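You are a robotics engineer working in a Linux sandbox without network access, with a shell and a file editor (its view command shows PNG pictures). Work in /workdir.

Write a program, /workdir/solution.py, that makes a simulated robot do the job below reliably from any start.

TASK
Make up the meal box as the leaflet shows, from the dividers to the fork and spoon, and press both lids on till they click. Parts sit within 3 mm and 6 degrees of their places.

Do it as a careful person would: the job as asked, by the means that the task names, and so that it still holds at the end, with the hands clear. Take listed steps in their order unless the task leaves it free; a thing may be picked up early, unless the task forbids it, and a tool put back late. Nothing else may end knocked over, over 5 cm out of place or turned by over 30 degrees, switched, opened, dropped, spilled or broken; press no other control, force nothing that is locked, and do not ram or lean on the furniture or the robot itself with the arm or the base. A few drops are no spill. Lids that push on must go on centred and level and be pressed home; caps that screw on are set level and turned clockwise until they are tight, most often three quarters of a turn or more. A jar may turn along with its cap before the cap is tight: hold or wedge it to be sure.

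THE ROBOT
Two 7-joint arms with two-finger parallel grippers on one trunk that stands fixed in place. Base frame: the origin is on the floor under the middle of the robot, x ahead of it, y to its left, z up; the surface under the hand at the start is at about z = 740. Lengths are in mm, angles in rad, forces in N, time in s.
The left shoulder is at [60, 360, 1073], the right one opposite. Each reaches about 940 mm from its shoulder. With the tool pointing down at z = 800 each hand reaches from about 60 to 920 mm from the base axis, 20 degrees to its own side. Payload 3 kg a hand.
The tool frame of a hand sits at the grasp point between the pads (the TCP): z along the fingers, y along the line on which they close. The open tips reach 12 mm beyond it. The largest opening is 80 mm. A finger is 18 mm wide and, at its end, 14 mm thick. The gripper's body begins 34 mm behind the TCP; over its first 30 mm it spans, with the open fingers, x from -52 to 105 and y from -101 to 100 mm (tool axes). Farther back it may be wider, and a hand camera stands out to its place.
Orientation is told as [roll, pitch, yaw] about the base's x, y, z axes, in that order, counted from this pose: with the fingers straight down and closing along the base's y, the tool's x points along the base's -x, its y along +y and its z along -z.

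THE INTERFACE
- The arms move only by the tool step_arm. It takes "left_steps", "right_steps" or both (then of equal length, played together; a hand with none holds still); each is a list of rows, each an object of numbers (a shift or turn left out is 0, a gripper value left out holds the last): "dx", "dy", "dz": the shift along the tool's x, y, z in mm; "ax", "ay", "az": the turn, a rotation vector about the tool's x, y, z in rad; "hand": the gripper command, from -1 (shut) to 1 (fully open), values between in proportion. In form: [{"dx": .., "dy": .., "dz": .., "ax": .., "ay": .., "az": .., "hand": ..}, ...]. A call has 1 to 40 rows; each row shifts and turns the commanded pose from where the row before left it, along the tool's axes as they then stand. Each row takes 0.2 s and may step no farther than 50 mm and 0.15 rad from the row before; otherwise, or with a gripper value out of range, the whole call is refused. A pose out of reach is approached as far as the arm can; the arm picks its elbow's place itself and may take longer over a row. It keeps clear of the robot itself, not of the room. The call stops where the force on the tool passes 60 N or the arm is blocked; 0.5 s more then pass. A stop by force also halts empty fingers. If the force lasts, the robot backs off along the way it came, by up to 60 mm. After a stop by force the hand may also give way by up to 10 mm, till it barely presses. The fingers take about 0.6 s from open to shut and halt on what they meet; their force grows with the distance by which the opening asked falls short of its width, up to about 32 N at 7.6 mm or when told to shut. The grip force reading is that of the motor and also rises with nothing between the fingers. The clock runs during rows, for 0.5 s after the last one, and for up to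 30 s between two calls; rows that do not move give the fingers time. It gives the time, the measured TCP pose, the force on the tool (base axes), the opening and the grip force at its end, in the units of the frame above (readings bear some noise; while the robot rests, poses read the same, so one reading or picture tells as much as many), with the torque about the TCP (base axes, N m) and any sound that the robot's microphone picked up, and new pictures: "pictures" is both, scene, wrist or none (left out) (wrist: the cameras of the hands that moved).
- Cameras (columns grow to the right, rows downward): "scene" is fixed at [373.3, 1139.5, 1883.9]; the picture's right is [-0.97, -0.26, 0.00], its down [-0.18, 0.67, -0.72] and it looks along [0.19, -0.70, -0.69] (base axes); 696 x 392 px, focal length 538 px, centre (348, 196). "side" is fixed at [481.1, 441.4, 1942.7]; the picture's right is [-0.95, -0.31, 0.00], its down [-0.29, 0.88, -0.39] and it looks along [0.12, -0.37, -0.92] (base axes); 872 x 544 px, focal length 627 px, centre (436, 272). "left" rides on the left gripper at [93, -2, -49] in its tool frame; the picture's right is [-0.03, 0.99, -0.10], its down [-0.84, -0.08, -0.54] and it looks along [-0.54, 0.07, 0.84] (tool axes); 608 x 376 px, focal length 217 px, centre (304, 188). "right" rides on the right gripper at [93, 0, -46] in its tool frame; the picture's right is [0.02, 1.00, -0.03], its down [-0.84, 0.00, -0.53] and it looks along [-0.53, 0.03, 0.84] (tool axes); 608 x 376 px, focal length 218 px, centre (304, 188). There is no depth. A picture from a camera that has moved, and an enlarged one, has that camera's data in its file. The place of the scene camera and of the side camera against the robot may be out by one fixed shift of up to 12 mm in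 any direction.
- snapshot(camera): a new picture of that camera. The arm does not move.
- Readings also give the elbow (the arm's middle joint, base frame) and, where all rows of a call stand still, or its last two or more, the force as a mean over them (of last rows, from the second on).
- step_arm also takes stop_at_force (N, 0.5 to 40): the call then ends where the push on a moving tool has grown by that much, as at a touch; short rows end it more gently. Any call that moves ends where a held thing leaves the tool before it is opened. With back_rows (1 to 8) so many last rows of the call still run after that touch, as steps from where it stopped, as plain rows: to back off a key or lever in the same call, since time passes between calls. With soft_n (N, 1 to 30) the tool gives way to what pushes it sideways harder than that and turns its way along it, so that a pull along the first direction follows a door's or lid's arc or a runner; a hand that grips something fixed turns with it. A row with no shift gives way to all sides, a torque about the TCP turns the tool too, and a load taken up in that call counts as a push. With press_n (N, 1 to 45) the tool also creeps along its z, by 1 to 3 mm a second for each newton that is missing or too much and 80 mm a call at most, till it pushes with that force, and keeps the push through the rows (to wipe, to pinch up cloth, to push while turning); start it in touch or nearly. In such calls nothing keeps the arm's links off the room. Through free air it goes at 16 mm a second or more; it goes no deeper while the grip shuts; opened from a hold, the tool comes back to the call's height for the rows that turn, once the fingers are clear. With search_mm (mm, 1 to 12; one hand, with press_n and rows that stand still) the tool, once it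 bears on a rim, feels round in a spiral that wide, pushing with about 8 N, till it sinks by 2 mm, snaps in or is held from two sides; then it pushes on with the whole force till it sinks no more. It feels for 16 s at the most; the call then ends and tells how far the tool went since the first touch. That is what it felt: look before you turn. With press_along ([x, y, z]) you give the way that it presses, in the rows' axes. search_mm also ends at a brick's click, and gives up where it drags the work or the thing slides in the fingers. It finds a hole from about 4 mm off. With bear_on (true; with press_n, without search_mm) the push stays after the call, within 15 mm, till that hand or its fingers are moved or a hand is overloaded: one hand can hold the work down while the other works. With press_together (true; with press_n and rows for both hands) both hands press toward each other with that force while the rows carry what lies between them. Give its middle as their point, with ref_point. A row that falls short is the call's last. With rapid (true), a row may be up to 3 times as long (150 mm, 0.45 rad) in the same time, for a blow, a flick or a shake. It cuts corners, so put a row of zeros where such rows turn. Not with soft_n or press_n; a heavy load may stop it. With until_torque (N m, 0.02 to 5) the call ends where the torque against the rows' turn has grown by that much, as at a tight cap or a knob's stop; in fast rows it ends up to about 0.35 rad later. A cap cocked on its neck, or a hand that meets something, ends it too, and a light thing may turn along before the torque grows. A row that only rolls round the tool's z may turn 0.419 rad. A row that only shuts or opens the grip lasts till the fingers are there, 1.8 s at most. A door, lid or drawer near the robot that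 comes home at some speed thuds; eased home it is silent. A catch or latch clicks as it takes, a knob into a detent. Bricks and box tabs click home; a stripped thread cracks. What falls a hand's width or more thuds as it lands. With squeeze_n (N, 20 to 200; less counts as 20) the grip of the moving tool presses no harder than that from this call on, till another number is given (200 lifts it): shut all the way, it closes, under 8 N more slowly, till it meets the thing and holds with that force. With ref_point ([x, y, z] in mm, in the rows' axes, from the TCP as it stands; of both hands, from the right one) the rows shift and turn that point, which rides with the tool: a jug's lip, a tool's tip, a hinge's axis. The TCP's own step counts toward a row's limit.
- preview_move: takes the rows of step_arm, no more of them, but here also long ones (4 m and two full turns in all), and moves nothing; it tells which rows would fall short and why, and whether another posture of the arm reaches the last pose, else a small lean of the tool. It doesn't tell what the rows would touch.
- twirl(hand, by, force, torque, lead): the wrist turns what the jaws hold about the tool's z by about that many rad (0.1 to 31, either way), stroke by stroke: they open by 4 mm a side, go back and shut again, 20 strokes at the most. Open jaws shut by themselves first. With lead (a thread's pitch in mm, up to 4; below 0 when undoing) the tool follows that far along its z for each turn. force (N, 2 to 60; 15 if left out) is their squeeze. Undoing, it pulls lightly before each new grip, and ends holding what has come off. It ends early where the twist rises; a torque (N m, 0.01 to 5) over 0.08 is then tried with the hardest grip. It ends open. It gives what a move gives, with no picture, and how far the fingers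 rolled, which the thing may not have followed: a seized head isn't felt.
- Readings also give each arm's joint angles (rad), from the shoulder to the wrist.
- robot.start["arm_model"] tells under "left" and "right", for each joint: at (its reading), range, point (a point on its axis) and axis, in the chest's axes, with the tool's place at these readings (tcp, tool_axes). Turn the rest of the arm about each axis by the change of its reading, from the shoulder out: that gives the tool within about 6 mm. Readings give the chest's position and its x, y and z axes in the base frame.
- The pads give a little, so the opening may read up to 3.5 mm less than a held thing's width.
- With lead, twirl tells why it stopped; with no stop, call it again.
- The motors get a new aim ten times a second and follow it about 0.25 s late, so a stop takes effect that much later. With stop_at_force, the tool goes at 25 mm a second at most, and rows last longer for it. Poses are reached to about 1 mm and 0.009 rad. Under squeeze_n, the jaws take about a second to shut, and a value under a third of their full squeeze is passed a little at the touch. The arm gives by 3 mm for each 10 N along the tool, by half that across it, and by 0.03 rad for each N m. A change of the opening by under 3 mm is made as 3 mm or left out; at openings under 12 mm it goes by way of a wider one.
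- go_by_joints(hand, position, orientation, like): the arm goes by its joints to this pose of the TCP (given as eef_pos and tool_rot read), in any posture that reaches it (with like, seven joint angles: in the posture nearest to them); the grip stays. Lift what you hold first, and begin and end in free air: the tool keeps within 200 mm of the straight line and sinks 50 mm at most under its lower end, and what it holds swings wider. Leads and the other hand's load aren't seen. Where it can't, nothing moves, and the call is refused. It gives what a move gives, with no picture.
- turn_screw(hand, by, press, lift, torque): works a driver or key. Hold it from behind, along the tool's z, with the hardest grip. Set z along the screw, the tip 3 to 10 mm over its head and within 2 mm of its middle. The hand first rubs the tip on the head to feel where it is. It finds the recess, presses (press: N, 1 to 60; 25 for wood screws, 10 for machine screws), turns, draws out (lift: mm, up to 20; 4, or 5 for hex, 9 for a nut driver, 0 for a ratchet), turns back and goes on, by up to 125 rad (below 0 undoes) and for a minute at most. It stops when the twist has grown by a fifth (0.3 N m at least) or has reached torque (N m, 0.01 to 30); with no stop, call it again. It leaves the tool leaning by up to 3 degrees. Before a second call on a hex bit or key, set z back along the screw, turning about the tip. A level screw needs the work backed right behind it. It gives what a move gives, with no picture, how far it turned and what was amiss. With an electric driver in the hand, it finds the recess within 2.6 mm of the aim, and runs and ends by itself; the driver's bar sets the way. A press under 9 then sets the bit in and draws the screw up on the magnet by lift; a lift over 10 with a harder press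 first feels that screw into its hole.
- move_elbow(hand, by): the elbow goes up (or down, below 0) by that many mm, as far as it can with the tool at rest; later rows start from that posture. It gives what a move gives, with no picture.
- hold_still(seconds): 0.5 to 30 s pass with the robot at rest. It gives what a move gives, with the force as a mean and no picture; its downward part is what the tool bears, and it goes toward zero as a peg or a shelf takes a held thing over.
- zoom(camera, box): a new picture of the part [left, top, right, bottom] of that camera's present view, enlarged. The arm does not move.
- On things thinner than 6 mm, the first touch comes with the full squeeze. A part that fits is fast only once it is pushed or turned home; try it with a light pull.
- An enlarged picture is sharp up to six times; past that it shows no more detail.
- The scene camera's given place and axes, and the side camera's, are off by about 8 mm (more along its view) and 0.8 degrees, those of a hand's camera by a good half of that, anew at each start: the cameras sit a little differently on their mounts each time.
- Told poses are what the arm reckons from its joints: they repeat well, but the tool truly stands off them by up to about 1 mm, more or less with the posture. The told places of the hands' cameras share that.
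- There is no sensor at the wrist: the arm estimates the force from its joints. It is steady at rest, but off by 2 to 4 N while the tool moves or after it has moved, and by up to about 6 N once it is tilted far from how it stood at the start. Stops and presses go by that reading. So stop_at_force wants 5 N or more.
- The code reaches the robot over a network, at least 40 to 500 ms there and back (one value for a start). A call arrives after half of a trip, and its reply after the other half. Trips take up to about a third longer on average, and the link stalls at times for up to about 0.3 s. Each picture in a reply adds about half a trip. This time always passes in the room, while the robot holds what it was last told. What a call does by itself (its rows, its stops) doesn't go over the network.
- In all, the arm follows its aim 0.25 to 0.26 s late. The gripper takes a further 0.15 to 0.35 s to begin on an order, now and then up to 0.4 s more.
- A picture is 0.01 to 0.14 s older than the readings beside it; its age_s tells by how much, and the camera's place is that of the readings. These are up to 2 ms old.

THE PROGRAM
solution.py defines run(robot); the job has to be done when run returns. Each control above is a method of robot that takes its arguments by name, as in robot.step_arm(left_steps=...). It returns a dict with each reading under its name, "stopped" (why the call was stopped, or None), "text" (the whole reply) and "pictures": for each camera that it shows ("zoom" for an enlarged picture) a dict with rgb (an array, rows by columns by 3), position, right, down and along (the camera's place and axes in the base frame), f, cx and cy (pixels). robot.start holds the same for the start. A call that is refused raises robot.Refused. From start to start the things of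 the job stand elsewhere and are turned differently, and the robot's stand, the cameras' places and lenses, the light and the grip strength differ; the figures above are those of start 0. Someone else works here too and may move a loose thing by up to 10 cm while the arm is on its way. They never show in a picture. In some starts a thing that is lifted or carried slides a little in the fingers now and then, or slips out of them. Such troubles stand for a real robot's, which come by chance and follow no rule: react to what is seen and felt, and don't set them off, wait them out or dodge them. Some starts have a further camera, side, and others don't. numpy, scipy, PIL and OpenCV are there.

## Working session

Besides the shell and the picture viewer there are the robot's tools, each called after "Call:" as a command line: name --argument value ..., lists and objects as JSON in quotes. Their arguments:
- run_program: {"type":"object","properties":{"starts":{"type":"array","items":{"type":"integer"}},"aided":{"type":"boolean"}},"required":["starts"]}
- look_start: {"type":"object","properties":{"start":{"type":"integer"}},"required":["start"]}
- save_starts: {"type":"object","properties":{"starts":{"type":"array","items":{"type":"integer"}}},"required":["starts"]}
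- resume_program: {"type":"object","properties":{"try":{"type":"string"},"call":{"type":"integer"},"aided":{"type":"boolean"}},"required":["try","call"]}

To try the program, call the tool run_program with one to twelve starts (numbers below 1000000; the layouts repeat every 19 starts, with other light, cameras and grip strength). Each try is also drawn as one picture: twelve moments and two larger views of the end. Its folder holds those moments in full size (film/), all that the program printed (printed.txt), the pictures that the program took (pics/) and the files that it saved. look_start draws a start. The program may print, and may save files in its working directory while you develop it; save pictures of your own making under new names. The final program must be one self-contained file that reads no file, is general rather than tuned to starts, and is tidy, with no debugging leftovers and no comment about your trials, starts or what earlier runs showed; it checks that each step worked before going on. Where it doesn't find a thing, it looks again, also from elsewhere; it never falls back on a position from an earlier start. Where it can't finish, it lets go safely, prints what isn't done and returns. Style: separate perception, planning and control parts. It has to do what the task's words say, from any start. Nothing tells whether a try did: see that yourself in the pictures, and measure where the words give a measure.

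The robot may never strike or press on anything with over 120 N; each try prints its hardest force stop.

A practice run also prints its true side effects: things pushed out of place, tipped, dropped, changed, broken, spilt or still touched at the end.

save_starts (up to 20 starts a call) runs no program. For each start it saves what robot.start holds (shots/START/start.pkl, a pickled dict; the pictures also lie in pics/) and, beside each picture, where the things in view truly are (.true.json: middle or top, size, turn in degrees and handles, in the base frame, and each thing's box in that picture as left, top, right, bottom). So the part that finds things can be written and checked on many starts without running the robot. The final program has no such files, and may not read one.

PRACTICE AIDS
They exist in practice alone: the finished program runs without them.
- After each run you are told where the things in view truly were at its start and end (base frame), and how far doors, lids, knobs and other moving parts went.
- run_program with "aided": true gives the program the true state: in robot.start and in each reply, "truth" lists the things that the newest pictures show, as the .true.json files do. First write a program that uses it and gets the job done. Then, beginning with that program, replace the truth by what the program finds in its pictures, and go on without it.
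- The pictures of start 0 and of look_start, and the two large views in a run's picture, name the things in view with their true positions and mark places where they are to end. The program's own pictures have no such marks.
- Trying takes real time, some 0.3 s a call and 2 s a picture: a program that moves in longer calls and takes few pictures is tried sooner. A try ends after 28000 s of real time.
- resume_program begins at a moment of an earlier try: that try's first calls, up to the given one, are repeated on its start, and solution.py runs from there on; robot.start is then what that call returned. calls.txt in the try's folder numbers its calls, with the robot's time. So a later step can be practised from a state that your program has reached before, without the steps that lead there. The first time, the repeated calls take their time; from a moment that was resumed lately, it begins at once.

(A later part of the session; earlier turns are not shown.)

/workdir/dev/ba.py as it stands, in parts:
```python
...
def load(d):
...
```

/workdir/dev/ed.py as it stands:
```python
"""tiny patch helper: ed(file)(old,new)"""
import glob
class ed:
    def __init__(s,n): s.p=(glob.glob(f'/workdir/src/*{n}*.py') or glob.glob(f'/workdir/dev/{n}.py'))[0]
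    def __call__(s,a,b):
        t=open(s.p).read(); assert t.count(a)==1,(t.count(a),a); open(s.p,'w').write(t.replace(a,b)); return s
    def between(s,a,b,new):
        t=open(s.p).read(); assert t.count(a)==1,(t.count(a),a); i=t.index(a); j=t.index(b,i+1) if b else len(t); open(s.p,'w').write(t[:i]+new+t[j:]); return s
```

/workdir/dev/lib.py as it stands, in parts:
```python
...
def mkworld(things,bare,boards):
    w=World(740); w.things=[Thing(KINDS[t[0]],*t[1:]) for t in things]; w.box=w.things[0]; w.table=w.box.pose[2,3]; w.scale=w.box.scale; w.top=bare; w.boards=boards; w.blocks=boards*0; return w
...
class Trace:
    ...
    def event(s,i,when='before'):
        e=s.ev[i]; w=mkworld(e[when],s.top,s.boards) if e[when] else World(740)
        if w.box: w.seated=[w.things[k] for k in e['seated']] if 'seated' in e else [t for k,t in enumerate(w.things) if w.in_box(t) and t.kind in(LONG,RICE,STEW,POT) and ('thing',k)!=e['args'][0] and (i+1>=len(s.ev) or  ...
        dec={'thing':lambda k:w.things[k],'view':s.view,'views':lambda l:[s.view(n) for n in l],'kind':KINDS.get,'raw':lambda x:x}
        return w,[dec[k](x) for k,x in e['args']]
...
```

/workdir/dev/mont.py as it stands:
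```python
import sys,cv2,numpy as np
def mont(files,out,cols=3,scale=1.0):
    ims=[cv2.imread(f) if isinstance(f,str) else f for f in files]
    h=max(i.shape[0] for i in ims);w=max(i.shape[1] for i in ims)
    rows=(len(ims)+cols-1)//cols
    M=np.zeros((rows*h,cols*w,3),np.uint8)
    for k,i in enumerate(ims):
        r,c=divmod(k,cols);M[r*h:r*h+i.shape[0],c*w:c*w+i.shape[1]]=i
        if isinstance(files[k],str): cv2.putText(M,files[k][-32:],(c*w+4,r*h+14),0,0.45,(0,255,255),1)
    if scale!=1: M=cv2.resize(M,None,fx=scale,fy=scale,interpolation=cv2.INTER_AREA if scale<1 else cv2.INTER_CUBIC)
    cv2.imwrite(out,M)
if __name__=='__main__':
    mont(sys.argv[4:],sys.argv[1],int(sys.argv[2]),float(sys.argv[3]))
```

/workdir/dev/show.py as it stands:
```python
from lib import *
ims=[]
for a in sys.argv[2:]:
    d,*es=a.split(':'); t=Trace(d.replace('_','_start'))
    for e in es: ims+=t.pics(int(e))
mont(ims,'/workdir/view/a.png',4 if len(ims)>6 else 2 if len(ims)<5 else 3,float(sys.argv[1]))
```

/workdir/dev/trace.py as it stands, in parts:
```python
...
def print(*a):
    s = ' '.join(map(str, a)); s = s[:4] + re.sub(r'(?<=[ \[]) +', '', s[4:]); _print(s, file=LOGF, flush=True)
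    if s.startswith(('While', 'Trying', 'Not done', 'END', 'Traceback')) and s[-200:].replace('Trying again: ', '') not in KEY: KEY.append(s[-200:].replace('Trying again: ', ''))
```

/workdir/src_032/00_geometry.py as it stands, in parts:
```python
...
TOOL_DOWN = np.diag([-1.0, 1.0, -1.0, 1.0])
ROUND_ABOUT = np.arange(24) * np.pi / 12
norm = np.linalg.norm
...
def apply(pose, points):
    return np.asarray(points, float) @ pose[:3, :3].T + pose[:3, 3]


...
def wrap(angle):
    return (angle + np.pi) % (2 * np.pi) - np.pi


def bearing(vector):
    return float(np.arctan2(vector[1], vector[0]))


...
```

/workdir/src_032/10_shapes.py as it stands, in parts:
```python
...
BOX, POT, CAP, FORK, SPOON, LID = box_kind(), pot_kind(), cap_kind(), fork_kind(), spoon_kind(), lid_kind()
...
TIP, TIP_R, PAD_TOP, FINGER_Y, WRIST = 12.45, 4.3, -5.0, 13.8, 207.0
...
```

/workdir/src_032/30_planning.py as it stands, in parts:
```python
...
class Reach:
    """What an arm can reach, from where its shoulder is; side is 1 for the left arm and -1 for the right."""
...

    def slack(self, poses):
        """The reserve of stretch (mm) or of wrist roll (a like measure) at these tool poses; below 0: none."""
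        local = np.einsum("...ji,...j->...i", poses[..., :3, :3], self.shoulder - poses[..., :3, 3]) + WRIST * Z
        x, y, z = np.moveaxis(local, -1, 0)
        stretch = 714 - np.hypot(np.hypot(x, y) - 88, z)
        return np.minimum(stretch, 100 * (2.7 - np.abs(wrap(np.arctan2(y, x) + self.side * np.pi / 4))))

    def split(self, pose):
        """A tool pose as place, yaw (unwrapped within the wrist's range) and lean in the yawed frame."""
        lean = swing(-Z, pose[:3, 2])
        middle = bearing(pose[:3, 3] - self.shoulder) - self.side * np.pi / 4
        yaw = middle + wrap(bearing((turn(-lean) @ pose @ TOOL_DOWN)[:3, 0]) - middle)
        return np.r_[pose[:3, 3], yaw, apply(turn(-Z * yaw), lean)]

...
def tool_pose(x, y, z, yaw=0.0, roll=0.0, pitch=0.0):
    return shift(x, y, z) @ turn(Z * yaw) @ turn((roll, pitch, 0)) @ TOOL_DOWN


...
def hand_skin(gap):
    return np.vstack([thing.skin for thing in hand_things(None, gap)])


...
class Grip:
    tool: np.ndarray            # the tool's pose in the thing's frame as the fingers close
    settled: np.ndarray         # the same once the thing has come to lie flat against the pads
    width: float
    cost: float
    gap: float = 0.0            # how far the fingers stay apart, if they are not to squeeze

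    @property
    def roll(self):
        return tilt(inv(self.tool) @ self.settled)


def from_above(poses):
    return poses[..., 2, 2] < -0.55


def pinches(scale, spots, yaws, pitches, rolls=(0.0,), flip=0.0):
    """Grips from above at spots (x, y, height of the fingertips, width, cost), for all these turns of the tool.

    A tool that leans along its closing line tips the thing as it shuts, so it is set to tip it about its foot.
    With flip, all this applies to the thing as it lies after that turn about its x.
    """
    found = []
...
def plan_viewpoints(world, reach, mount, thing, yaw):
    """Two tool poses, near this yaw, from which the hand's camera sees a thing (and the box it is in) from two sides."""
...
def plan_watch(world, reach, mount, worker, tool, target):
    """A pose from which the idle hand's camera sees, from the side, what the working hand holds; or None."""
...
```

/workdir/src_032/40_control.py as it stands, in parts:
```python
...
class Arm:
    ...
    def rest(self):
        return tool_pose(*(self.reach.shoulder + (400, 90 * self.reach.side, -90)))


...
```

```bash
cd /workdir && awk '/^def plan_route/,/^def with_finger_room/' src/30_planning.py
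```

```text
def plan_route(world, reach, start, goal, gap, load=None):
    """Tool poses from start to goal that keep hand and load clear of the things, as low and direct as may be."""
    skin = hand_skin(round(gap))[::3]
    if load:
        skin = np.vstack([skin, load.skin, load.skin - SAG * start[2, :3]])
    wanted = min([10.0] + [clearance(world, apply(pose, skin)) - 0.5 for pose in (start, goal)])
    reserve = min(0.0, reach.slack(start), reach.slack(goal)) - 1
    a, b = reach.split(start), reach.split(goal)
    inward = (a + b) / 2
    inward[:2] += 0.2 * (reach.shoulder - inward[:3])[:2]
    best, best_room = None, -np.inf
    for rise in (0, 20, 50, 100):
        for vias in ([], [np.r_[a[:3], b[3:]]], [np.r_[b[:3], a[3:]]], [np.r_[inward[:3], a[3:]], np.r_[inward[:3], b[3:]]]):
            stops = [start] + [at_height(tool_pose(*v[:6]), max(a[2], b[2]) + rise) for v in [a] + vias + [b]] + [goal]
            for legs in ([start, goal], stops) if not rise and not vias else [stops]:
                poses = [p for here, there in zip(legs, legs[1:]) for p in reach.line(here, there, 15)]
                room = min(0.0, reach.slack(np.array(poses)).min() - reserve) * 10
                room += min(clearance(world, apply(pose, skin)) for pose in poses)
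                if room >= wanted:
                    return legs[1:]
                if room > best_room:
                    best, best_room = legs[1:], room
    return best


def sight_share(world, eye, thing):
    """The share of a lying thing's upper half that nothing hides from the eye."""
    points = thing.skin[thing.skin[:, 2] >= thing.middle[2]][::7]
    hidden = np.zeros(len(points), bool)
    for other in world.things:
        if other is not thing and not other.holder and norm(other.middle - thing.middle) < other.radius + thing.radius + 50:
            to_other = inv(other.frame())
            hidden |= (other.kind.opaque or other.kind.body).hides(apply(to_other, eye), apply(to_other, points), -1.0)
    return 1 - hidden.mean()


def plan_viewpoints(world, reach, mount, thing, yaw):
    """Two tool poses, near this yaw, from which the hand's camera sees a thing (and the box it is in) from two sides."""
    subject = world.box if world.in_box(thing) else thing
    height = max(165.0, 1.7 * subject.radius)
    options = []
    for change, ahead, aside, lean in itertools.product(both_ways(0.7, 1.4, 2.1, 2.8), (0.4, 0.7),
                                                        both_ways(0.3, 0.6, 0.9), (0, 0.3)):
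        heading = turn(Z * (yaw + change))
        eye = subject.middle + height * apply(heading, (-ahead, aside, 1))
        outward = (eye - reach.shoulder) * (1, 1, 0)
        pose = turn(lean * np.cross(outward, Z) / norm(outward)) @ heading @ TOOL_DOWN
        pose = shift(*(eye - (pose @ mount.pose)[:3, 3])) @ pose
        x, y, z = apply(inv(pose @ mount.pose), subject.middle)
        if reach.slack(pose) > 0 and abs(x) < 0.8 * z and -0.5 * z < y < 0.15 * z:
            if clearance(world, apply(pose, hand_skin(80)[::9]), limit=25) > 20:
                cost = 0.5 * abs(reach.split(pose)[3] - yaw) + ahead + 0.3 * abs(aside) + 2 * lean
                sight = apply(inv(thing.pose), eye)
                options.append((cost + 5 * (1 - sight_share(world, eye, thing)), pose, np.arctan2(sight[1], sight[2]), eye))

    def merit(pair):
        (cost_a, _, side_a, eye_a), (cost_b, _, side_b, eye_b) = pair
        spread = norm(eye_a - eye_b) / height
        if thing.kind in (*DIVIDERS, *CUTLERY, LID):
            spread = abs(wrap(side_a - side_b))
        return 6 * min(spread, 1.0) - cost_a - cost_b

    options = sorted(options, key=lambda option: option[0])[:70]
    return [option[1] for option in max(itertools.combinations(options, 2), key=merit, default=())]


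def plan_watch(world, reach, mount, worker, tool, target):
    """A pose from which the idle hand's camera sees, from the side, what the working hand holds; or None."""
    arm_line = np.linspace(tool[:3, 3] - WRIST * tool[:3, 2], worker.shoulder, 12)[:, :2]
    busy = apply(tool, hand_skin(80)[::25])
    best, best_cost = None, np.inf
    for heading, distance in itertools.product(ROUND_ABOUT, (340, 400)):
        sight = apply(turn(Z * heading), X)
        pose = aimed_pose(mount, target, distance, heading, 0.6)
        own = apply(pose, hand_skin(80)[::25])
        own_line = np.linspace(pose[:3, 3] - WRIST * pose[:3, 2], reach.shoulder, 12)[:, :2]
        apart = min(cdist(own[:, :2], busy[:, :2]).min() - 60, cdist(np.vstack([own[:, :2], own_line]), arm_line).min() - 190)
        cost = distance / 300 + 3 * abs(abs(sight @ tool[:3, 0]) - 0.65)
        if cost < best_cost and apart > 0 and reach.slack(pose) > 5 and norm(own_line[0] - own_line[-1]) > 280:
            if clearance(world, own, limit=30) > 25:
                best, best_cost = pose, cost
    return best


def aimed_pose(mount, target, distance, heading, steepness):
    """The tool pose that has the camera look at a target from this distance and direction."""
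    sight = apply(turn(Z * heading) @ turn(Y * steepness), X)
    pose = tool_pose(0, 0, 0, heading, pitch=steepness - 1.1)
    return shift(*(target - distance * sight - (pose @ mount.pose)[:3, 3])) @ pose


def plan_round(world, reach, mount, target, sights, lowest):
    """Tool poses that look at a target from several distances and headings, each as steeply as the arm can."""
    poses = []
    for distance, heading in sights:
        for share, steepness in itertools.product((1, 0.7, 0.4, 0.1), (1.25, 1.1, 0.95, 0.8)):
            pose = aimed_pose(mount, target, distance, bearing(target - reach.shoulder) + share * heading, steepness)
            if (reach.slack(pose) > 0 and pose[2, 3] > world.table + lowest
                    and clearance(world, apply(pose, hand_skin(80)), limit=30) > 25):
                poses.append(pose)
                break
    return poses


def plan_calibration(world, reach, mount):
    return plan_round(world, reach, mount, world.box.middle, ((250, -reach.side), (320, 0), (250, reach.side)), 120)


def plan_overlook(world, reach, mount, point):
    target = np.r_[point[:2], world.table + 20]
    return plan_round(world, reach, mount, target, ((260, -1.8 * reach.side), (260, 0), (260, 1.4 * reach.side)), 120)


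def with_finger_room(world, thing, width, goal):
```

```bash
cd /workdir/dev && cat > t97.py <<'E'
from lib import *
T=Trace('032_start97')
w,a=T.event(88,'after')
ns=[n for n in sorted(T.views) if 355<n<390]
for n in ns:
    f,c,h,tools,gaps,_=T.views[n]; print(n,h,{k:(v[:3,3],np.round(bearing((v@TOOL_DOWN)[:3,0]),2)) for k,v in tools.items()})
R=Reach(np.array([60,-360,1073.]),-1)
f,c,h,tools,gaps,_=T.views[373]
sp=[t for t in w.things if t.kind is SPOON][0]
ps=plan_viewpoints(w,R,T.mounts['right'],sp,R.split(tools['right'])[3])
for p in ps: print(R.split(p),R.slack(p), cdist(apply(p,hand_skin(80)[::5]),apply(tools['left'],hand_skin(80)[::5])).min())
E
python3 t97.py; grep -n "PALM\|^WRIST\|def hand_things" -A3 ../src/10_shapes.py ../src/20_perception.py | head -50; python3 - <<'E'
import pickle
s=pickle.load(open('/workdir/shots/0/start.pkl','rb'))
for h in('left','right'):
    print(h); 
    for k,v in s['arm_model'][h].items(): print(' ',k,v)
E
```

```text
356 right {'left': (array([461.2, 449.9, 984.5]), np.float64(0.0)), 'right': (array([622.36, 185.05, 952.78]), np.float64(-0.99))}
358 right {'left': (array([461.3, 449.9, 984.6]), np.float64(0.0)), 'right': (array([660.36, 125.89, 953.01]), np.float64(-0.99))}
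360 right {'left': (array([461.1, 450.1, 984.6]), np.float64(0.0)), 'right': (array([ 672.44, -107.49,  952.75]), np.float64(0.41))}
364 right {'left': (array([461.2, 450.1, 984.5]), np.float64(0.0)), 'right': (array([618.33,  46.86, 798.32]), np.float64(-1.0))}
371 right {'left': (array([461.2, 450.1, 984.5]), np.float64(0.0)), 'right': (array([659.34, 125.94, 953.18]), np.float64(-0.99))}
373 right {'left': (array([461.2, 450.1, 984.6]), np.float64(0.0)), 'right': (array([ 672.28, -107.12,  953.92]), np.float64(0.41))}
375 right {'left': (array([461.1, 450.2, 984.6]), np.float64(0.0)), 'right': (array([709.19, -13.89, 953.39]), np.float64(0.41))}
383 right {'left': (array([457.9, 465.8, 989.5]), np.float64(-0.02)), 'right': (array([733.33,  -4.09, 953.05]), np.float64(0.59))}
385 right {'left': (array([457.9, 465.7, 989.5]), np.float64(-0.02)), 'right': (array([573.33, 229.88, 952.52]), np.float64(0.59))}
387 right {'left': (array([457.8, 465.6, 989.6]), np.float64(-0.02)), 'right': (array([524.88, 159.21, 952.99]), np.float64(1.2))}
389 right {'left': (array([458. , 465.6, 989.5]), np.float64(-0.02)), 'right': (array([763.33,  -9.59, 953.4 ]), np.float64(1.2))}
[708.95 -14.87 953.4    0.41   0.     0.     0.  ] 61.10438929254087 321.15531350933145
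[503.56 282.05 953.4    0.41   0.     0.     0.  ] 16.138070424034026 2.0987282287192337
../src/10_shapes.py:238:PALM = Kind("hand", Body([np.vstack([grid((-14, 14), (-94, 94), [-33]), grid((-22, 22), (-102, 102), [-42]),
../src/10_shapes.py-239-                                     grid((-32, 32), (-102, 102), [-95])]),
../src/10_shapes.py-240-                          grid((-53, -25), (-16, 16), (-44, -95)), grid((80, 114), (-25, 25), (-39, -95)),
../src/10_shapes.py-241-                          grid((20, 90), (-22, 22), (-62, -100)),
--
../src/20_perception.py:33:def hand_things(hand, gap):
../src/20_perception.py-34-    fingers = [Thing(FINGER, turn(Z * angle) @ shift(y=gap / 2), holder=hand) for angle in (0, np.pi)]
../src/20_perception.py:35:    return fingers + [Thing(PALM, np.eye(4), holder=hand)]
../src/20_perception.py-36-
../src/20_perception.py-37-
../src/20_perception.py-38-@dataclass(eq=False)
--
../src/20_perception.py:86:                if len(corners) and not (thing.kind is PALM and thing.holder == self.hand and piece[:, 0].min() > 0):
../src/20_perception.py-87-                    cv2.fillConvexPoly(mask, cv2.convexHull(self.pixels(corners).astype(np.int32)), 0)
../src/20_perception.py-88-        return cv2.erode(mask, np.ones((5, 5), np.uint8))
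../src/20_perception.py-89-
left
  at [-0.70092, 0.09198, -0.04451, 2.20505, 0.00436, 0.84352, -0.75049]
  range [[-2.86234, 2.86234], [-1.72788, 1.72788], [-2.86234, 2.86234], [0.10472, 3.03687], [-2.86234, 2.86234], [-0.57596, 3.12414], [-3.64774, 2.07694]]
  point [[60.0, 360.0, 0.0], [60.0, 360.0, 0.0], [82.2, 378.7, 314.7], [142.5, 434.5, 307.1], [393.3, 666.9, 113.8], [393.3, 666.9, 113.8], [457.8, 726.9, 6.9]]
  axis [[0.0, 0.0, -1.0], [-0.645, 0.7642, 0.0], [-0.0702, -0.0592, -0.9958], [-0.6782, 0.7349, 0.0041], [-0.5477, -0.5091, 0.664], [-0.6803, 0.7329, 0.0008], [-0.0002, -0.0013, 1.0]]
  slides [False, False, False, False, False, False, False]
  tcp [457.8, 727.0, -93.1]
  tool_axes [[-1.0, 0.0023, -0.0002], [0.0023, 1.0, 0.0013], [0.0002, 0.0013, -1.0]]
right
  at [0.1672, -0.19024, 0.11554, 2.39197, 0.02723, 0.93934, 0.2632]
  range [[-2.86234, 2.86234], [-1.72788, 1.72788], [-2.86234, 2.86234], [0.10472, 3.03687], [-2.86234, 2.86234], [-0.57596, 3.12414], [-3.64774, 2.07694]]
  point [[60.0, -360.0, 0.0], [60.0, -360.0, 0.0], [1.1, -369.9, 310.3], [78.8, -347.2, 325.8], [424.3, -251.2, 165.5], [424.3, -251.2, 165.5], [509.2, -228.2, 58.5]]
  axis [[0.0, 0.0, 1.0], [-0.1664, 0.9861, 0.0], [-0.1865, -0.0315, 0.982], [-0.2769, 0.9607, -0.0218], [0.7788, 0.2111, -0.5907], [-0.2614, 0.9652, 0.0002], [-0.0005, 0.0001, -1.0]]
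  slides [False, False, False, False, False, False, False]
  tcp [509.2, -228.2, -41.5]
  tool_axes [[-1.0, -0.0014, 0.0005], [-0.0014, 1.0, 0.0001], [-0.0005, 0.0001, -1.0]]
```

View /workdir/runs/032_start97/film/10_668s.png

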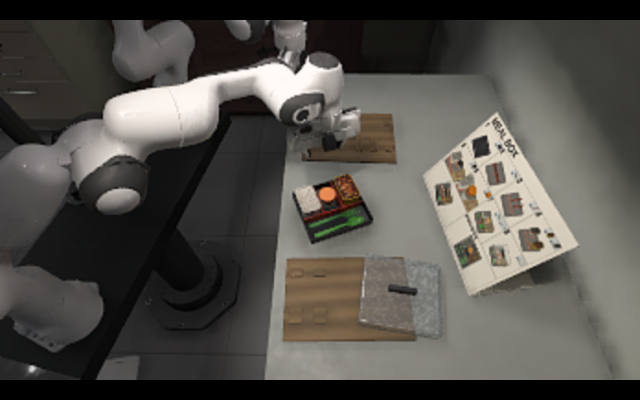

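```bash
cd /workdir/dev && cat > p1.py <<'E'
from ed import ed
e=ed('planning')
e('''    def slack(self, poses):
        """The reserve of stretch (mm) or of wrist roll (a like measure) at these tool poses; below 0: none."""
        local = np.einsum("...ji,...j->...i", poses[..., :3, :3], self.shoulder - poses[..., :3, 3]) + WRIST * Z
        x, y, z = np.moveaxis(local, -1, 0)
        stretch = 714 - np.hypot(np.hypot(x, y) - 88, z)
        return np.minimum(stretch, 100 * (2.7 - np.abs(wrap(np.arctan2(y, x) + self.side * np.pi / 4))))
''','''    @property
    def rest(self):
        """Where the hand waits while the other one works."""
        return self.shoulder + (400, 90 * self.side, -90)

    def slack(self, poses):
        """The least reserve (mm) of stretch, of wrist roll and of room by the resting hand at these poses; below 0: none."""
        local = np.einsum("...ji,...j->...i", poses[..., :3, :3], self.shoulder - poses[..., :3, 3]) + WRIST * Z
        x, y, z = np.moveaxis(local, -1, 0)
        stretch = 714 - np.hypot(np.hypot(x, y) - 88, z)
        roll = 100 * (2.7 - np.abs(wrap(np.arctan2(y, x) + self.side * np.pi / 4)))
        from_other = poses[..., :3, 3] - 85 * poses[..., :3, 2] - self.rest * (1, -1, 1)
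        room = norm(np.minimum(from_other, (np.inf, np.inf, 0)), axis=-1) - 245
        return np.minimum.reduce([stretch, roll, room])
''')
e=ed('control')
e("return tool_pose(*(self.reach.shoulder + (400, 90 * self.reach.side, -90)))","return tool_pose(*self.reach.rest)")
E
python3 p1.py; python3 t97.py | tail -2; grep -n "^norm\|^def norm\|import" ../src/00_geometry.py
cat > t98.py <<'E'
from lib import *
R={'right':Reach(np.array([60,-360,1073.]),-1),'left':Reach(np.array([60,360,1073.]),1)}
sk=hand_skin(80)[::7]
for d in sorted(glob.glob('/workdir/runs/03[12]_*')):
    if not os.path.exists(d+'/trace.pkl'): continue
    T=Trace(d); out=[]; least=999
    for n,(f,c,h,tools,gaps,_) in T.views.items():
        dd=cdist(apply(tools['left'],sk),apply(tools['right'],sk)).min(); least=min(least,dd)
        for k,p in tools.items():
            fo=p[:3,3]-85*p[:3,2]-R[k].rest*(1,-1,1); room=norm(np.minimum(fo,(np.inf,np.inf,0)))-245
            if room<5: out.append((n,k[0],int(room),int(dd),int(p[2,3])))
    print(d[-11:],int(least),out)
E
python3 t98.py
```

```text
[708.95 -14.87 953.4    0.41   0.     0.     0.  ] 61.10438929254087 321.15531350933145
[607.22 209.88 953.4   -0.29   0.     0.     0.  ] 6.5051088548779035 89.74237495816188
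6:import collections
7:import functools
8:import itertools
9:from dataclasses import dataclass, field, replace
11:import cv2
12:import numpy as np
13:from scipy.spatial import ConvexHull
14:from scipy.spatial.distance import cdist
15:from scipy.spatial.transform import Rotation
25:norm = np.linalg.norm
031_start19 134 []
031_start51 76 []
031_start52 109 []
031_start54 88 []
031_start59 11 [(362, 'r', -10, 61, 952), (383, 'r', -11, 46, 951), (410, 'r', -9, 63, 952), (421, 'r', -43, 11, 951)]
031_start61 109 []
031_start62 72 []
031_start64 93 []
031_start65 95 []
031_start66 65 []
031_start71 69 []
032_start67 5 [(402, 'r', -45, 5, 951)]
032_start69 109 []
032_start70 124 []
032_start72 87 []
032_start73 110 []
032_start75 16 [(336, 'r', -23, 16, 931)]
032_start76 135 []
032_start77 115 []
032_start79 111 []
032_start80 111 []
032_start81 131 []
032_start97 45 [(302, 'r', 1, 47, 954), (343, 'r', 0, 45, 953), (385, 'r', 2, 72, 952)]
```

```bash
cd /workdir && awk '/take box lid/{f=1} f' runs/032_start69/trace.txt | cut -c1-200 | head -90; echo; grep -n -B8 -A12 "pot lid is not where" runs/032_start81/trace.txt | cut -c1-200
```

```text
#402 take box lid[929. -329.5 779.6]
   pick right [0. 0. 52.4] z[-0.56, 0.0, -0.83] open 25 cost 6.8
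  E95 missing box lid[929. -329.5 779.6] -> d[-0. 0. 0. -0. 0. -0.] | box l:92/40
   #407 r stop_8 z803.8 F[0 2 -2] g24.8 
   #408 r squee200 z803.8 F[0 2 -2] g13.6 
#409 put right
  E96 measure_load box lid(held) -> True d[-6.8 0.2 6. 0.2 10. 0.1] | box l:0/0,0/0,95/19,95/19
  E97 match_up box lid(held) box[714.8 102. 758.5] -> d[0.2 0.1 0. 0.1 -0.1 0. ] d[0. -0. 0. 0. 0. 0.] | box l:0/0,0/0,95/19,95/19 box:92/109,91/99,100/87,100/87
  E98 measure_load box lid(held) -> True d[-0.8 -0. -0.1 -0.1 0.2 -0.1] | box l:0/0,0/0,100/19,96/23
  E99 match_up box lid(held) box[714.7 102.3 758.5] -> d[0.9 -0. 0.1 -0. -0.2 -0.1] d[0. 0. 0. -0. 0. 0.] | box l:0/0,0/0,89/19,95/22 box:97/112,97/100,100/90,97/93
   #421 r stop_8 z847.4 F[0 0 0] g13.6 touch 
   lowered to 33.4 [-13.5 0.5 -30.6 0.2 -0.8 -0. ]
  E100 measure_load box lid(held) -> True d[-0.7 0. -1.6 0. -0.5 0. ] | box l:0/0,0/0,90/20,96/24
  E101 match_up box lid(held) box[714.6 102.3 758.5] -> d[1.2 -0. 0.2 -0. -0.3 -0.1] d[-0. 0. 0. -0. 0. -0.] | box l:0/0,0/0,90/20,96/23 box:96/112,99/101,100/90,97/91
   #428 r stop_8 z835.5 F[0 1 -2] g13.6 touch 
   lowered to 20.1 [-9.3 -0.5 -17.8 0.1 -0.9 -0.1]
  E102 measure_load box lid(held) -> True d[0.5 -0. -0.1 -0. -0.1 -0. ] | box l:0/0,0/0,90/20,96/24
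  E103 match_up box lid(held) box[714.7 102.3 758.5] -> d[0. -0. 0. -0. -0. 0.] d[0. -0. 0. 0. 0. -0.] | box l:0/0,0/0,90/21,96/24 box:95/110,99/98,100/89,97/91
   #435 r stop_8 z834.4 F[0 0 -1] g13.6 touch 
   lowered to 19.1 [-7.5 0.1 -17.5 0.4 -1.1 0.2]
Trying again: the box lid does not go into its seat.
#436 put right
  E104 measure_load box lid(held) -> True d[-1.5 0.1 -0.4 0.1 0.2 0.1] | box l:0/0,0/0,90/20,96/24
  E105 match_up box lid(held) box[714.8 102.5 758.5] -> d[0.8 0. 0.1 0. -0.2 -0. ] d[0. 0. 0. 0. 0. -0.] | box l:0/0,0/0,90/20,91/23 box:99/110,100/99,100/89,97/92
   #445 r stop_8 z832.3 F[0 1 -1] g13.6 
   #446 r stop_8 z828.0 F[0 0 3] g13.6 
   lowered to 12.4 [-4.9 0.8 -11.4 0.3 -0.6 -0.2]
   #447 r stop_8 z820.0 F[-1 1 0] g13.6 touch 
   lowered to 4.4 [0.5 1.1 -5.1 0.1 -0.2 -0.2]
   #448 r squee200 z820.1 F[0 0 0] g17.8 
  E106 measure box[714.7 103.7 758.5] -> True d[-0.8 1. -0. 0. -0. 0. ] | box:12/204,17/204 long :0/55,0/92
  E107 measure box lid[715.3 103.6 796.3] -> True d[-2.2 0.6 -3.2 -0.5 -0.2 0. ] | box l:91/53,100/55
MISFIT box lid [0.5 0.2 1.5] [0.3 -0. 0. ]
#455 press_on box lid[715.3 103.6 796.3]
  E108 missing box lid[715.3 103.6 796.3] -> d[-0. 0. 0. 0. -0. 0.] | box:96/136
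   #461 l stop_8 z837.6 F[-2 -2 0] g0.0 touch 
   #462 l press25 z837.2 F[-8 2 25] g0.0 
   #465 l stop_8 z837.4 F[-1 0 0] g0.0 touch 
   #466 l press45 z836.0 F[-13 5 46] g0.0 {'heard': 'snap'}
  E109 measure box[716.2 102.6 758.5] -> True d[1.9 -0.1 0. -0. -0. 0. ] | box:77/168,61/188 long :41/129,54/24
  E110 measure box lid[716.9 102.6 795.9] -> True d[-0.1 -0.3 -0.4 -0.3 0.1 -0.1] | box l:100/45,98/61
MISFIT box lid [0.5 0.4 1. ] [0.6 -0.1 -0. ]
MISFIT fork [0.6 -0.2 0.2] [0.9 -0.4 -0.4]
MISFIT spoon [0.5 -0.8 0.3] [-1.5 -0.5 0.1]
END f[0.6 -0.2] s[0.5 -0.8] true [-1. -1.] [-1.4 -1.2] clicks 2 slides [1, 1]
END t 945.6 calls 472 views 161 cpu 99

165-  E65 measure pot lid[675.1 -66. 775.4] -> True d[-0.4 -0.5 0.2 1.8 -0.3 -0.1] | pot l:42/31,81/42
166-MISFIT pot lid [-0. 0.3 1. ] [1.5 -1. 0. ]
167-#272 press_on pot lid[675.1 -66. 775.4]
168-  E66 missing pot lid[675.1 -66. 775.4] -> d[0. 0. 0. 0. -0. 0.] | box:99/191
169-   #278 l stop_8 z794.4 F[1 -2 -1] g0.0 touch 
170-   #279 l press25 z792.5 F[-5 2 25] g0.0 {'heard': 'snap'}
171-  E67 measure box[679.3 -103.9 750.4] -> True d[1.4 -1.3 0. 0. 0. -0. ] | box:95/168,76/242 long :93/96,82/45
172-  E68 measure pot lid[676.6 -67.2 775.4] -> False d[-0. 0. -0. 0. 0. -0.] | pot l:22/32,84/43
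173:Trying again: the pot lid is not where it was.
174-#284 search pot lid[676.6 -67.2 775.4]
175-  E69 identify ['pot lid[676.6 -67.2 775.4]'] -> | 
176-  E70 refind pot lid[676.6 -67.2 775.4] -> False d[-0. 0. -0. 0. 0. -0.] | 
177-  E71 identify ['pot lid[676.6 -67.2 775.4]'] -> | 
178-  E72 refind pot lid[676.6 -67.2 775.4] -> False d[-0. 0. -0. 0. 0. -0.] | 
179-Trying again: the pot lid is nowhere to be seen.
180-  E73 measure box[679. -103.9 750.4] -> True d[-0.4 -0. -0. 0. -0. -0.1] | box:81/187,99/239 long :76/38,95/56
181-  E74 measure pot lid[675.9 -66.8 774.5] -> True d[-0.5 0.2 -0.8 -0.6 -0.6 1.4] | pot l:67/51,90/42
182-MISFIT pot lid [-0.4 0.7 0.2] [0.7 -1.2 0. ]
183-  E75 measure fork[645.2 -435.9 757.7] -> True d[0.4 -0.3 -0.3 -3.9 -0.7 0.2] | fork:98/178,87/153
184-#318 take fork[645.2 -435.9 757.7]
185-   pick right [6.1 0. 16.8] z[0.0, 0.0, -1.0] open 20 cost 1.8
```

```bash
cd /workdir/dev; python3 show.py 1 032_69:98 && awk '/^LID = /,/^LEAFLET/' ../src/10_shapes.py | head -30; grep -h "measure_load box lid" ../runs/03[12]*/trace.txt | cut -c1-150
```

```text
  E102 measure_load box lid(held) -> True d[0.7 0.1 0.5 0.1 0.1 -0.1] | box l:100/3,100/3,100/13,100/15
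  E111 measure_load box lid(held) -> True d[-2.1 0.3 0.4 0.3 1. 0.4] | box l:100/14,100/18,100/31,100/41
  E99 measure_load box lid(held) -> True d[-1. -0.1 0.5 -0.1 0.3 0.3] | box l:100/26,100/31,82/11,73/11
  E92 measure_load box lid(held) -> True d[1.9 -0.1 0. -0.1 -0.8 0.1] | box l:100/19,92/24,100/36,100/45
  E95 measure_load box lid(held) -> True d[0.7 -0.1 -0.6 -0.1 -1.7 -0.2] | box l:95/20,95/20,76/21,76/21
  E90 measure_load box lid(held) -> True d[-1.1 0.3 -0.2 0.4 0.2 -0.4] | box l:100/19,100/20,100/32,100/32
  E90 measure_load box lid(held) -> True d[1.8 0.3 0. 0.4 -0.9 -0.2] | box l:100/13,100/16,100/34,100/34
  E92 measure_load box lid(held) -> True d[0.4 0.1 -0.9 0. -0.1 -0.1] | box l:100/14,100/18,100/34,100/41
  E96 measure_load box lid(held) -> True d[1.5 -0.6 -1.2 -0.6 -0.5 -0.5] | box l:100/24,100/30,100/42,100/42
  E89 measure_load box lid(held) -> True d[0.6 0.3 -0.2 0.3 -0.1 -0. ] | box l:100/19,100/21,100/36,100/51
  E97 measure_load box lid(held) -> True d[1.3 0.1 -0.3 0.1 -0.8 0.2] | box l:65/23,59/29,88/16,91/22
  E93 measure_load box lid(held) -> True d[-3.2 -0.2 -0.2 -0.2 3.2 0.2] | box l:81/16,85/20,87/15,87/15
  E96 measure_load box lid(held) -> True d[-6.8 0.2 6. 0.2 10. 0.1] | box l:0/0,0/0,95/19,95/19
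  E98 measure_load box lid(held) -> True d[-0.8 -0. -0.1 -0.1 0.2 -0.1] | box l:0/0,0/0,100/19,96/23
  E100 measure_load box lid(held) -> True d[-0.7 0. -1.6 0. -0.5 0. ] | box l:0/0,0/0,90/20,96/24
  E102 measure_load box lid(held) -> True d[0.5 -0. -0.1 -0. -0.1 -0. ] | box l:0/0,0/0,90/20,96/24
  E104 measure_load box lid(held) -> True d[-1.5 0.1 -0.4 0.1 0.2 0.1] | box l:0/0,0/0,90/20,96/24
  E95 measure_load box lid(held) -> True d[-2.3 0.5 -0.3 0.5 1.1 0.2] | box l:100/14,100/18,80/40,86/49
  E97 measure_load box lid(held) -> True d[-0.9 -0.1 -0.3 -0.1 0.9 0. ] | box l:100/14,100/18,82/40,88/50
  E96 measure_load box lid(held) -> True d[0.6 0.4 -0.2 0.4 0.1 -0. ] | box l:100/19,100/22,100/30,100/38
  E90 measure_load box lid(held) -> True d[1.5 -0.4 0.5 -0.4 -1. -0.1] | box l:40/20,30/27,95/40,100/46
  E94 measure_load box lid(held) -> True d[-0.6 0.2 0.3 0.2 1.8 -0.2] | box l:100/21,96/25,100/27,100/27
  E96 measure_load box lid(held) -> True d[1.5 0.2 0.9 0.3 0.1 0. ] | box l:100/19,100/24,100/29,100/37
  E95 measure_load box lid(held) -> True d[0.9 0.2 -0.6 0.2 -0.1 -0.3] | box l:100/16,100/18,90/31,89/38
  E91 measure_load box lid(held) -> True d[1.6 0.3 0.1 0.3 -0.4 -0. ] | box l:100/21,100/23,79/28,81/42
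  E90 measure_load box lid(held) -> True d[-0.9 0.3 0.4 0.3 0.2 -0. ] | box l:100/17,100/19,100/29,100/38
  E101 measure_load box lid(held) -> True d[0. 0.1 -0.1 0.1 -0.3 0.1] | box l:100/20,100/24,100/32,100/39
  E95 measure_load box lid(held) -> True d[1.6 0.1 -1. 0.1 -1.2 0.2] | box l:100/18,100/21,88/17,88/17
```

View /workdir/view/a.png

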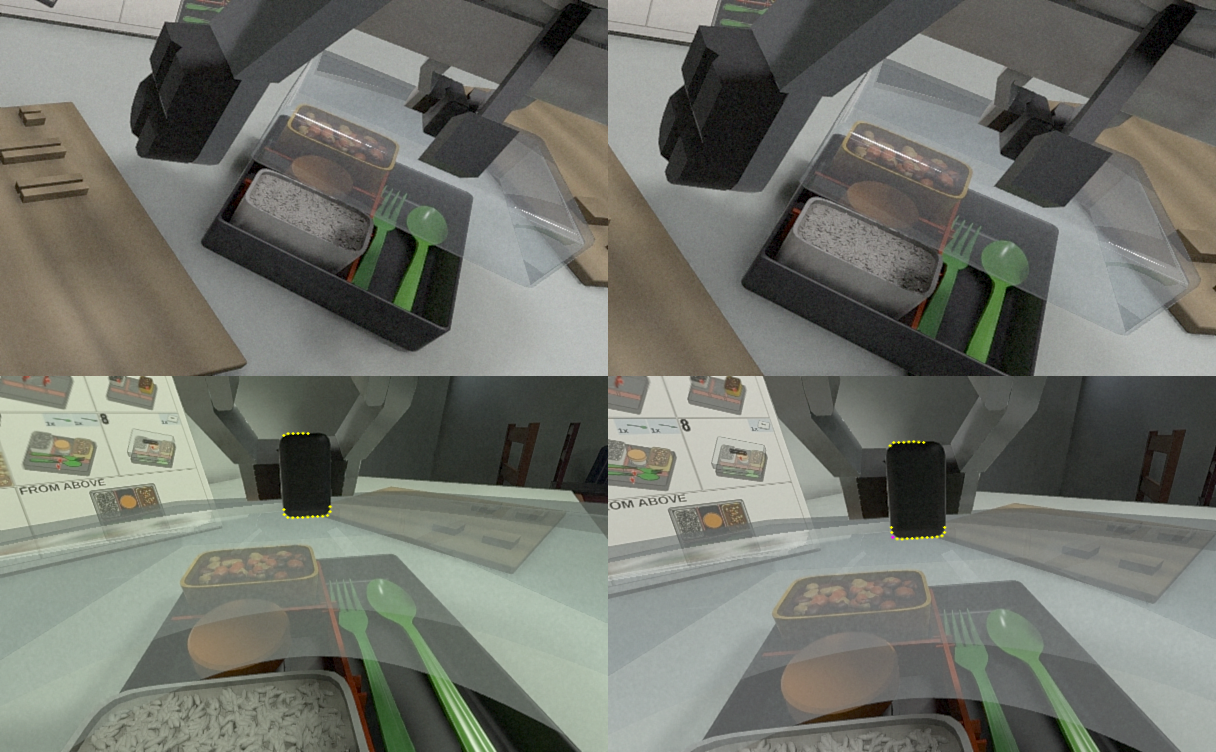

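```bash
cd /workdir/dev && cat > t99.py <<'E'
from lib import *
R={'right':Reach(np.array([60,-360,1073.]),-1),'left':Reach(np.array([60,360,1073.]),1)}
tot=0; ds=[]
for d in sorted(glob.glob('/workdir/runs/03[12]_*')):
    if not os.path.exists(d+'/trace.pkl'): continue
    T=Trace(d); out=[]
    for i,e in enumerate(T.ev):
        if e['name']!='match_up': continue
        w=mkworld(e['before'],T.top,T.boards); th=w.things[e['args'][0][1]]; ns=e['args'][2][1]
        f,c,h,tools,gaps,_=T.views[ns[0]]; k=th.holder
        tg=apply(tools[k],th.skin).mean(0)
        p=plan_watch(w,R[h],T.mounts[h],R[k],tools[k],tg); tot+=1
        if p is None: out.append((i,th.kind.name,k[0],R[k].split(tools[k]).round(1).tolist()))
        else: ds.append(round(norm((p@T.mounts[h].pose)[:3,3]-tg)))
    if out: print(d[-11:],out[:3])
print(tot,collections.Counter(ds))
E
python3 t99.py; grep -n "^ROUND_ABOUT" ../src/00*
```

```text
031_start19 [(21, 'long divider', 'l', [644.4, -40.4, 818.2, -1.7, -0.0, 0.5, 0.0])]
031_start65 [(37, 'short divider', 'l', [703.5, -49.3, 818.1, -1.5, 0.0, 0.0, 0.0])]
032_start69 [(97, 'box lid', 'r', [713.9, 103.6, 868.1, -0.6, -0.0, -0.6, 0.0]), (99, 'box lid', 'r', [716.7, 102.5, 863.3, -0.6, 0.0, -0.4, 0.0]), (101, 'box lid', 'r', [715.2, 102.5, 863.5, -0.6, 0.0, -0.4, 0.0])]
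032_start76 [(21, 'long divider', 'l', [644.9, -36.3, 819.1, -1.7, 0.0, 0.5, 0.0])]
251 Counter({400: 218, 340: 25})
24:ROUND_ABOUT = np.arange(24) * np.pi / 12
```

```bash
cd /workdir/dev && cat > p2.py <<'E'
from ed import ed
e=ed('planning')
e("for heading, distance in itertools.product(ROUND_ABOUT, (340, 400)):","for heading, (distance, toll) in itertools.product(ROUND_ABOUT, ((340, 0), (400, 0.2), (470, 1.5), (540, 2.5))):")
e("cost = distance / 300 + 3 * abs(","cost = toll + 3 * abs(")
E
python3 p2.py; python3 t99.py; python3 show.py 1 032_81:65:68:74
```

```text
251 Counter({400: 218, 340: 25, 470: 6, 540: 2})
```

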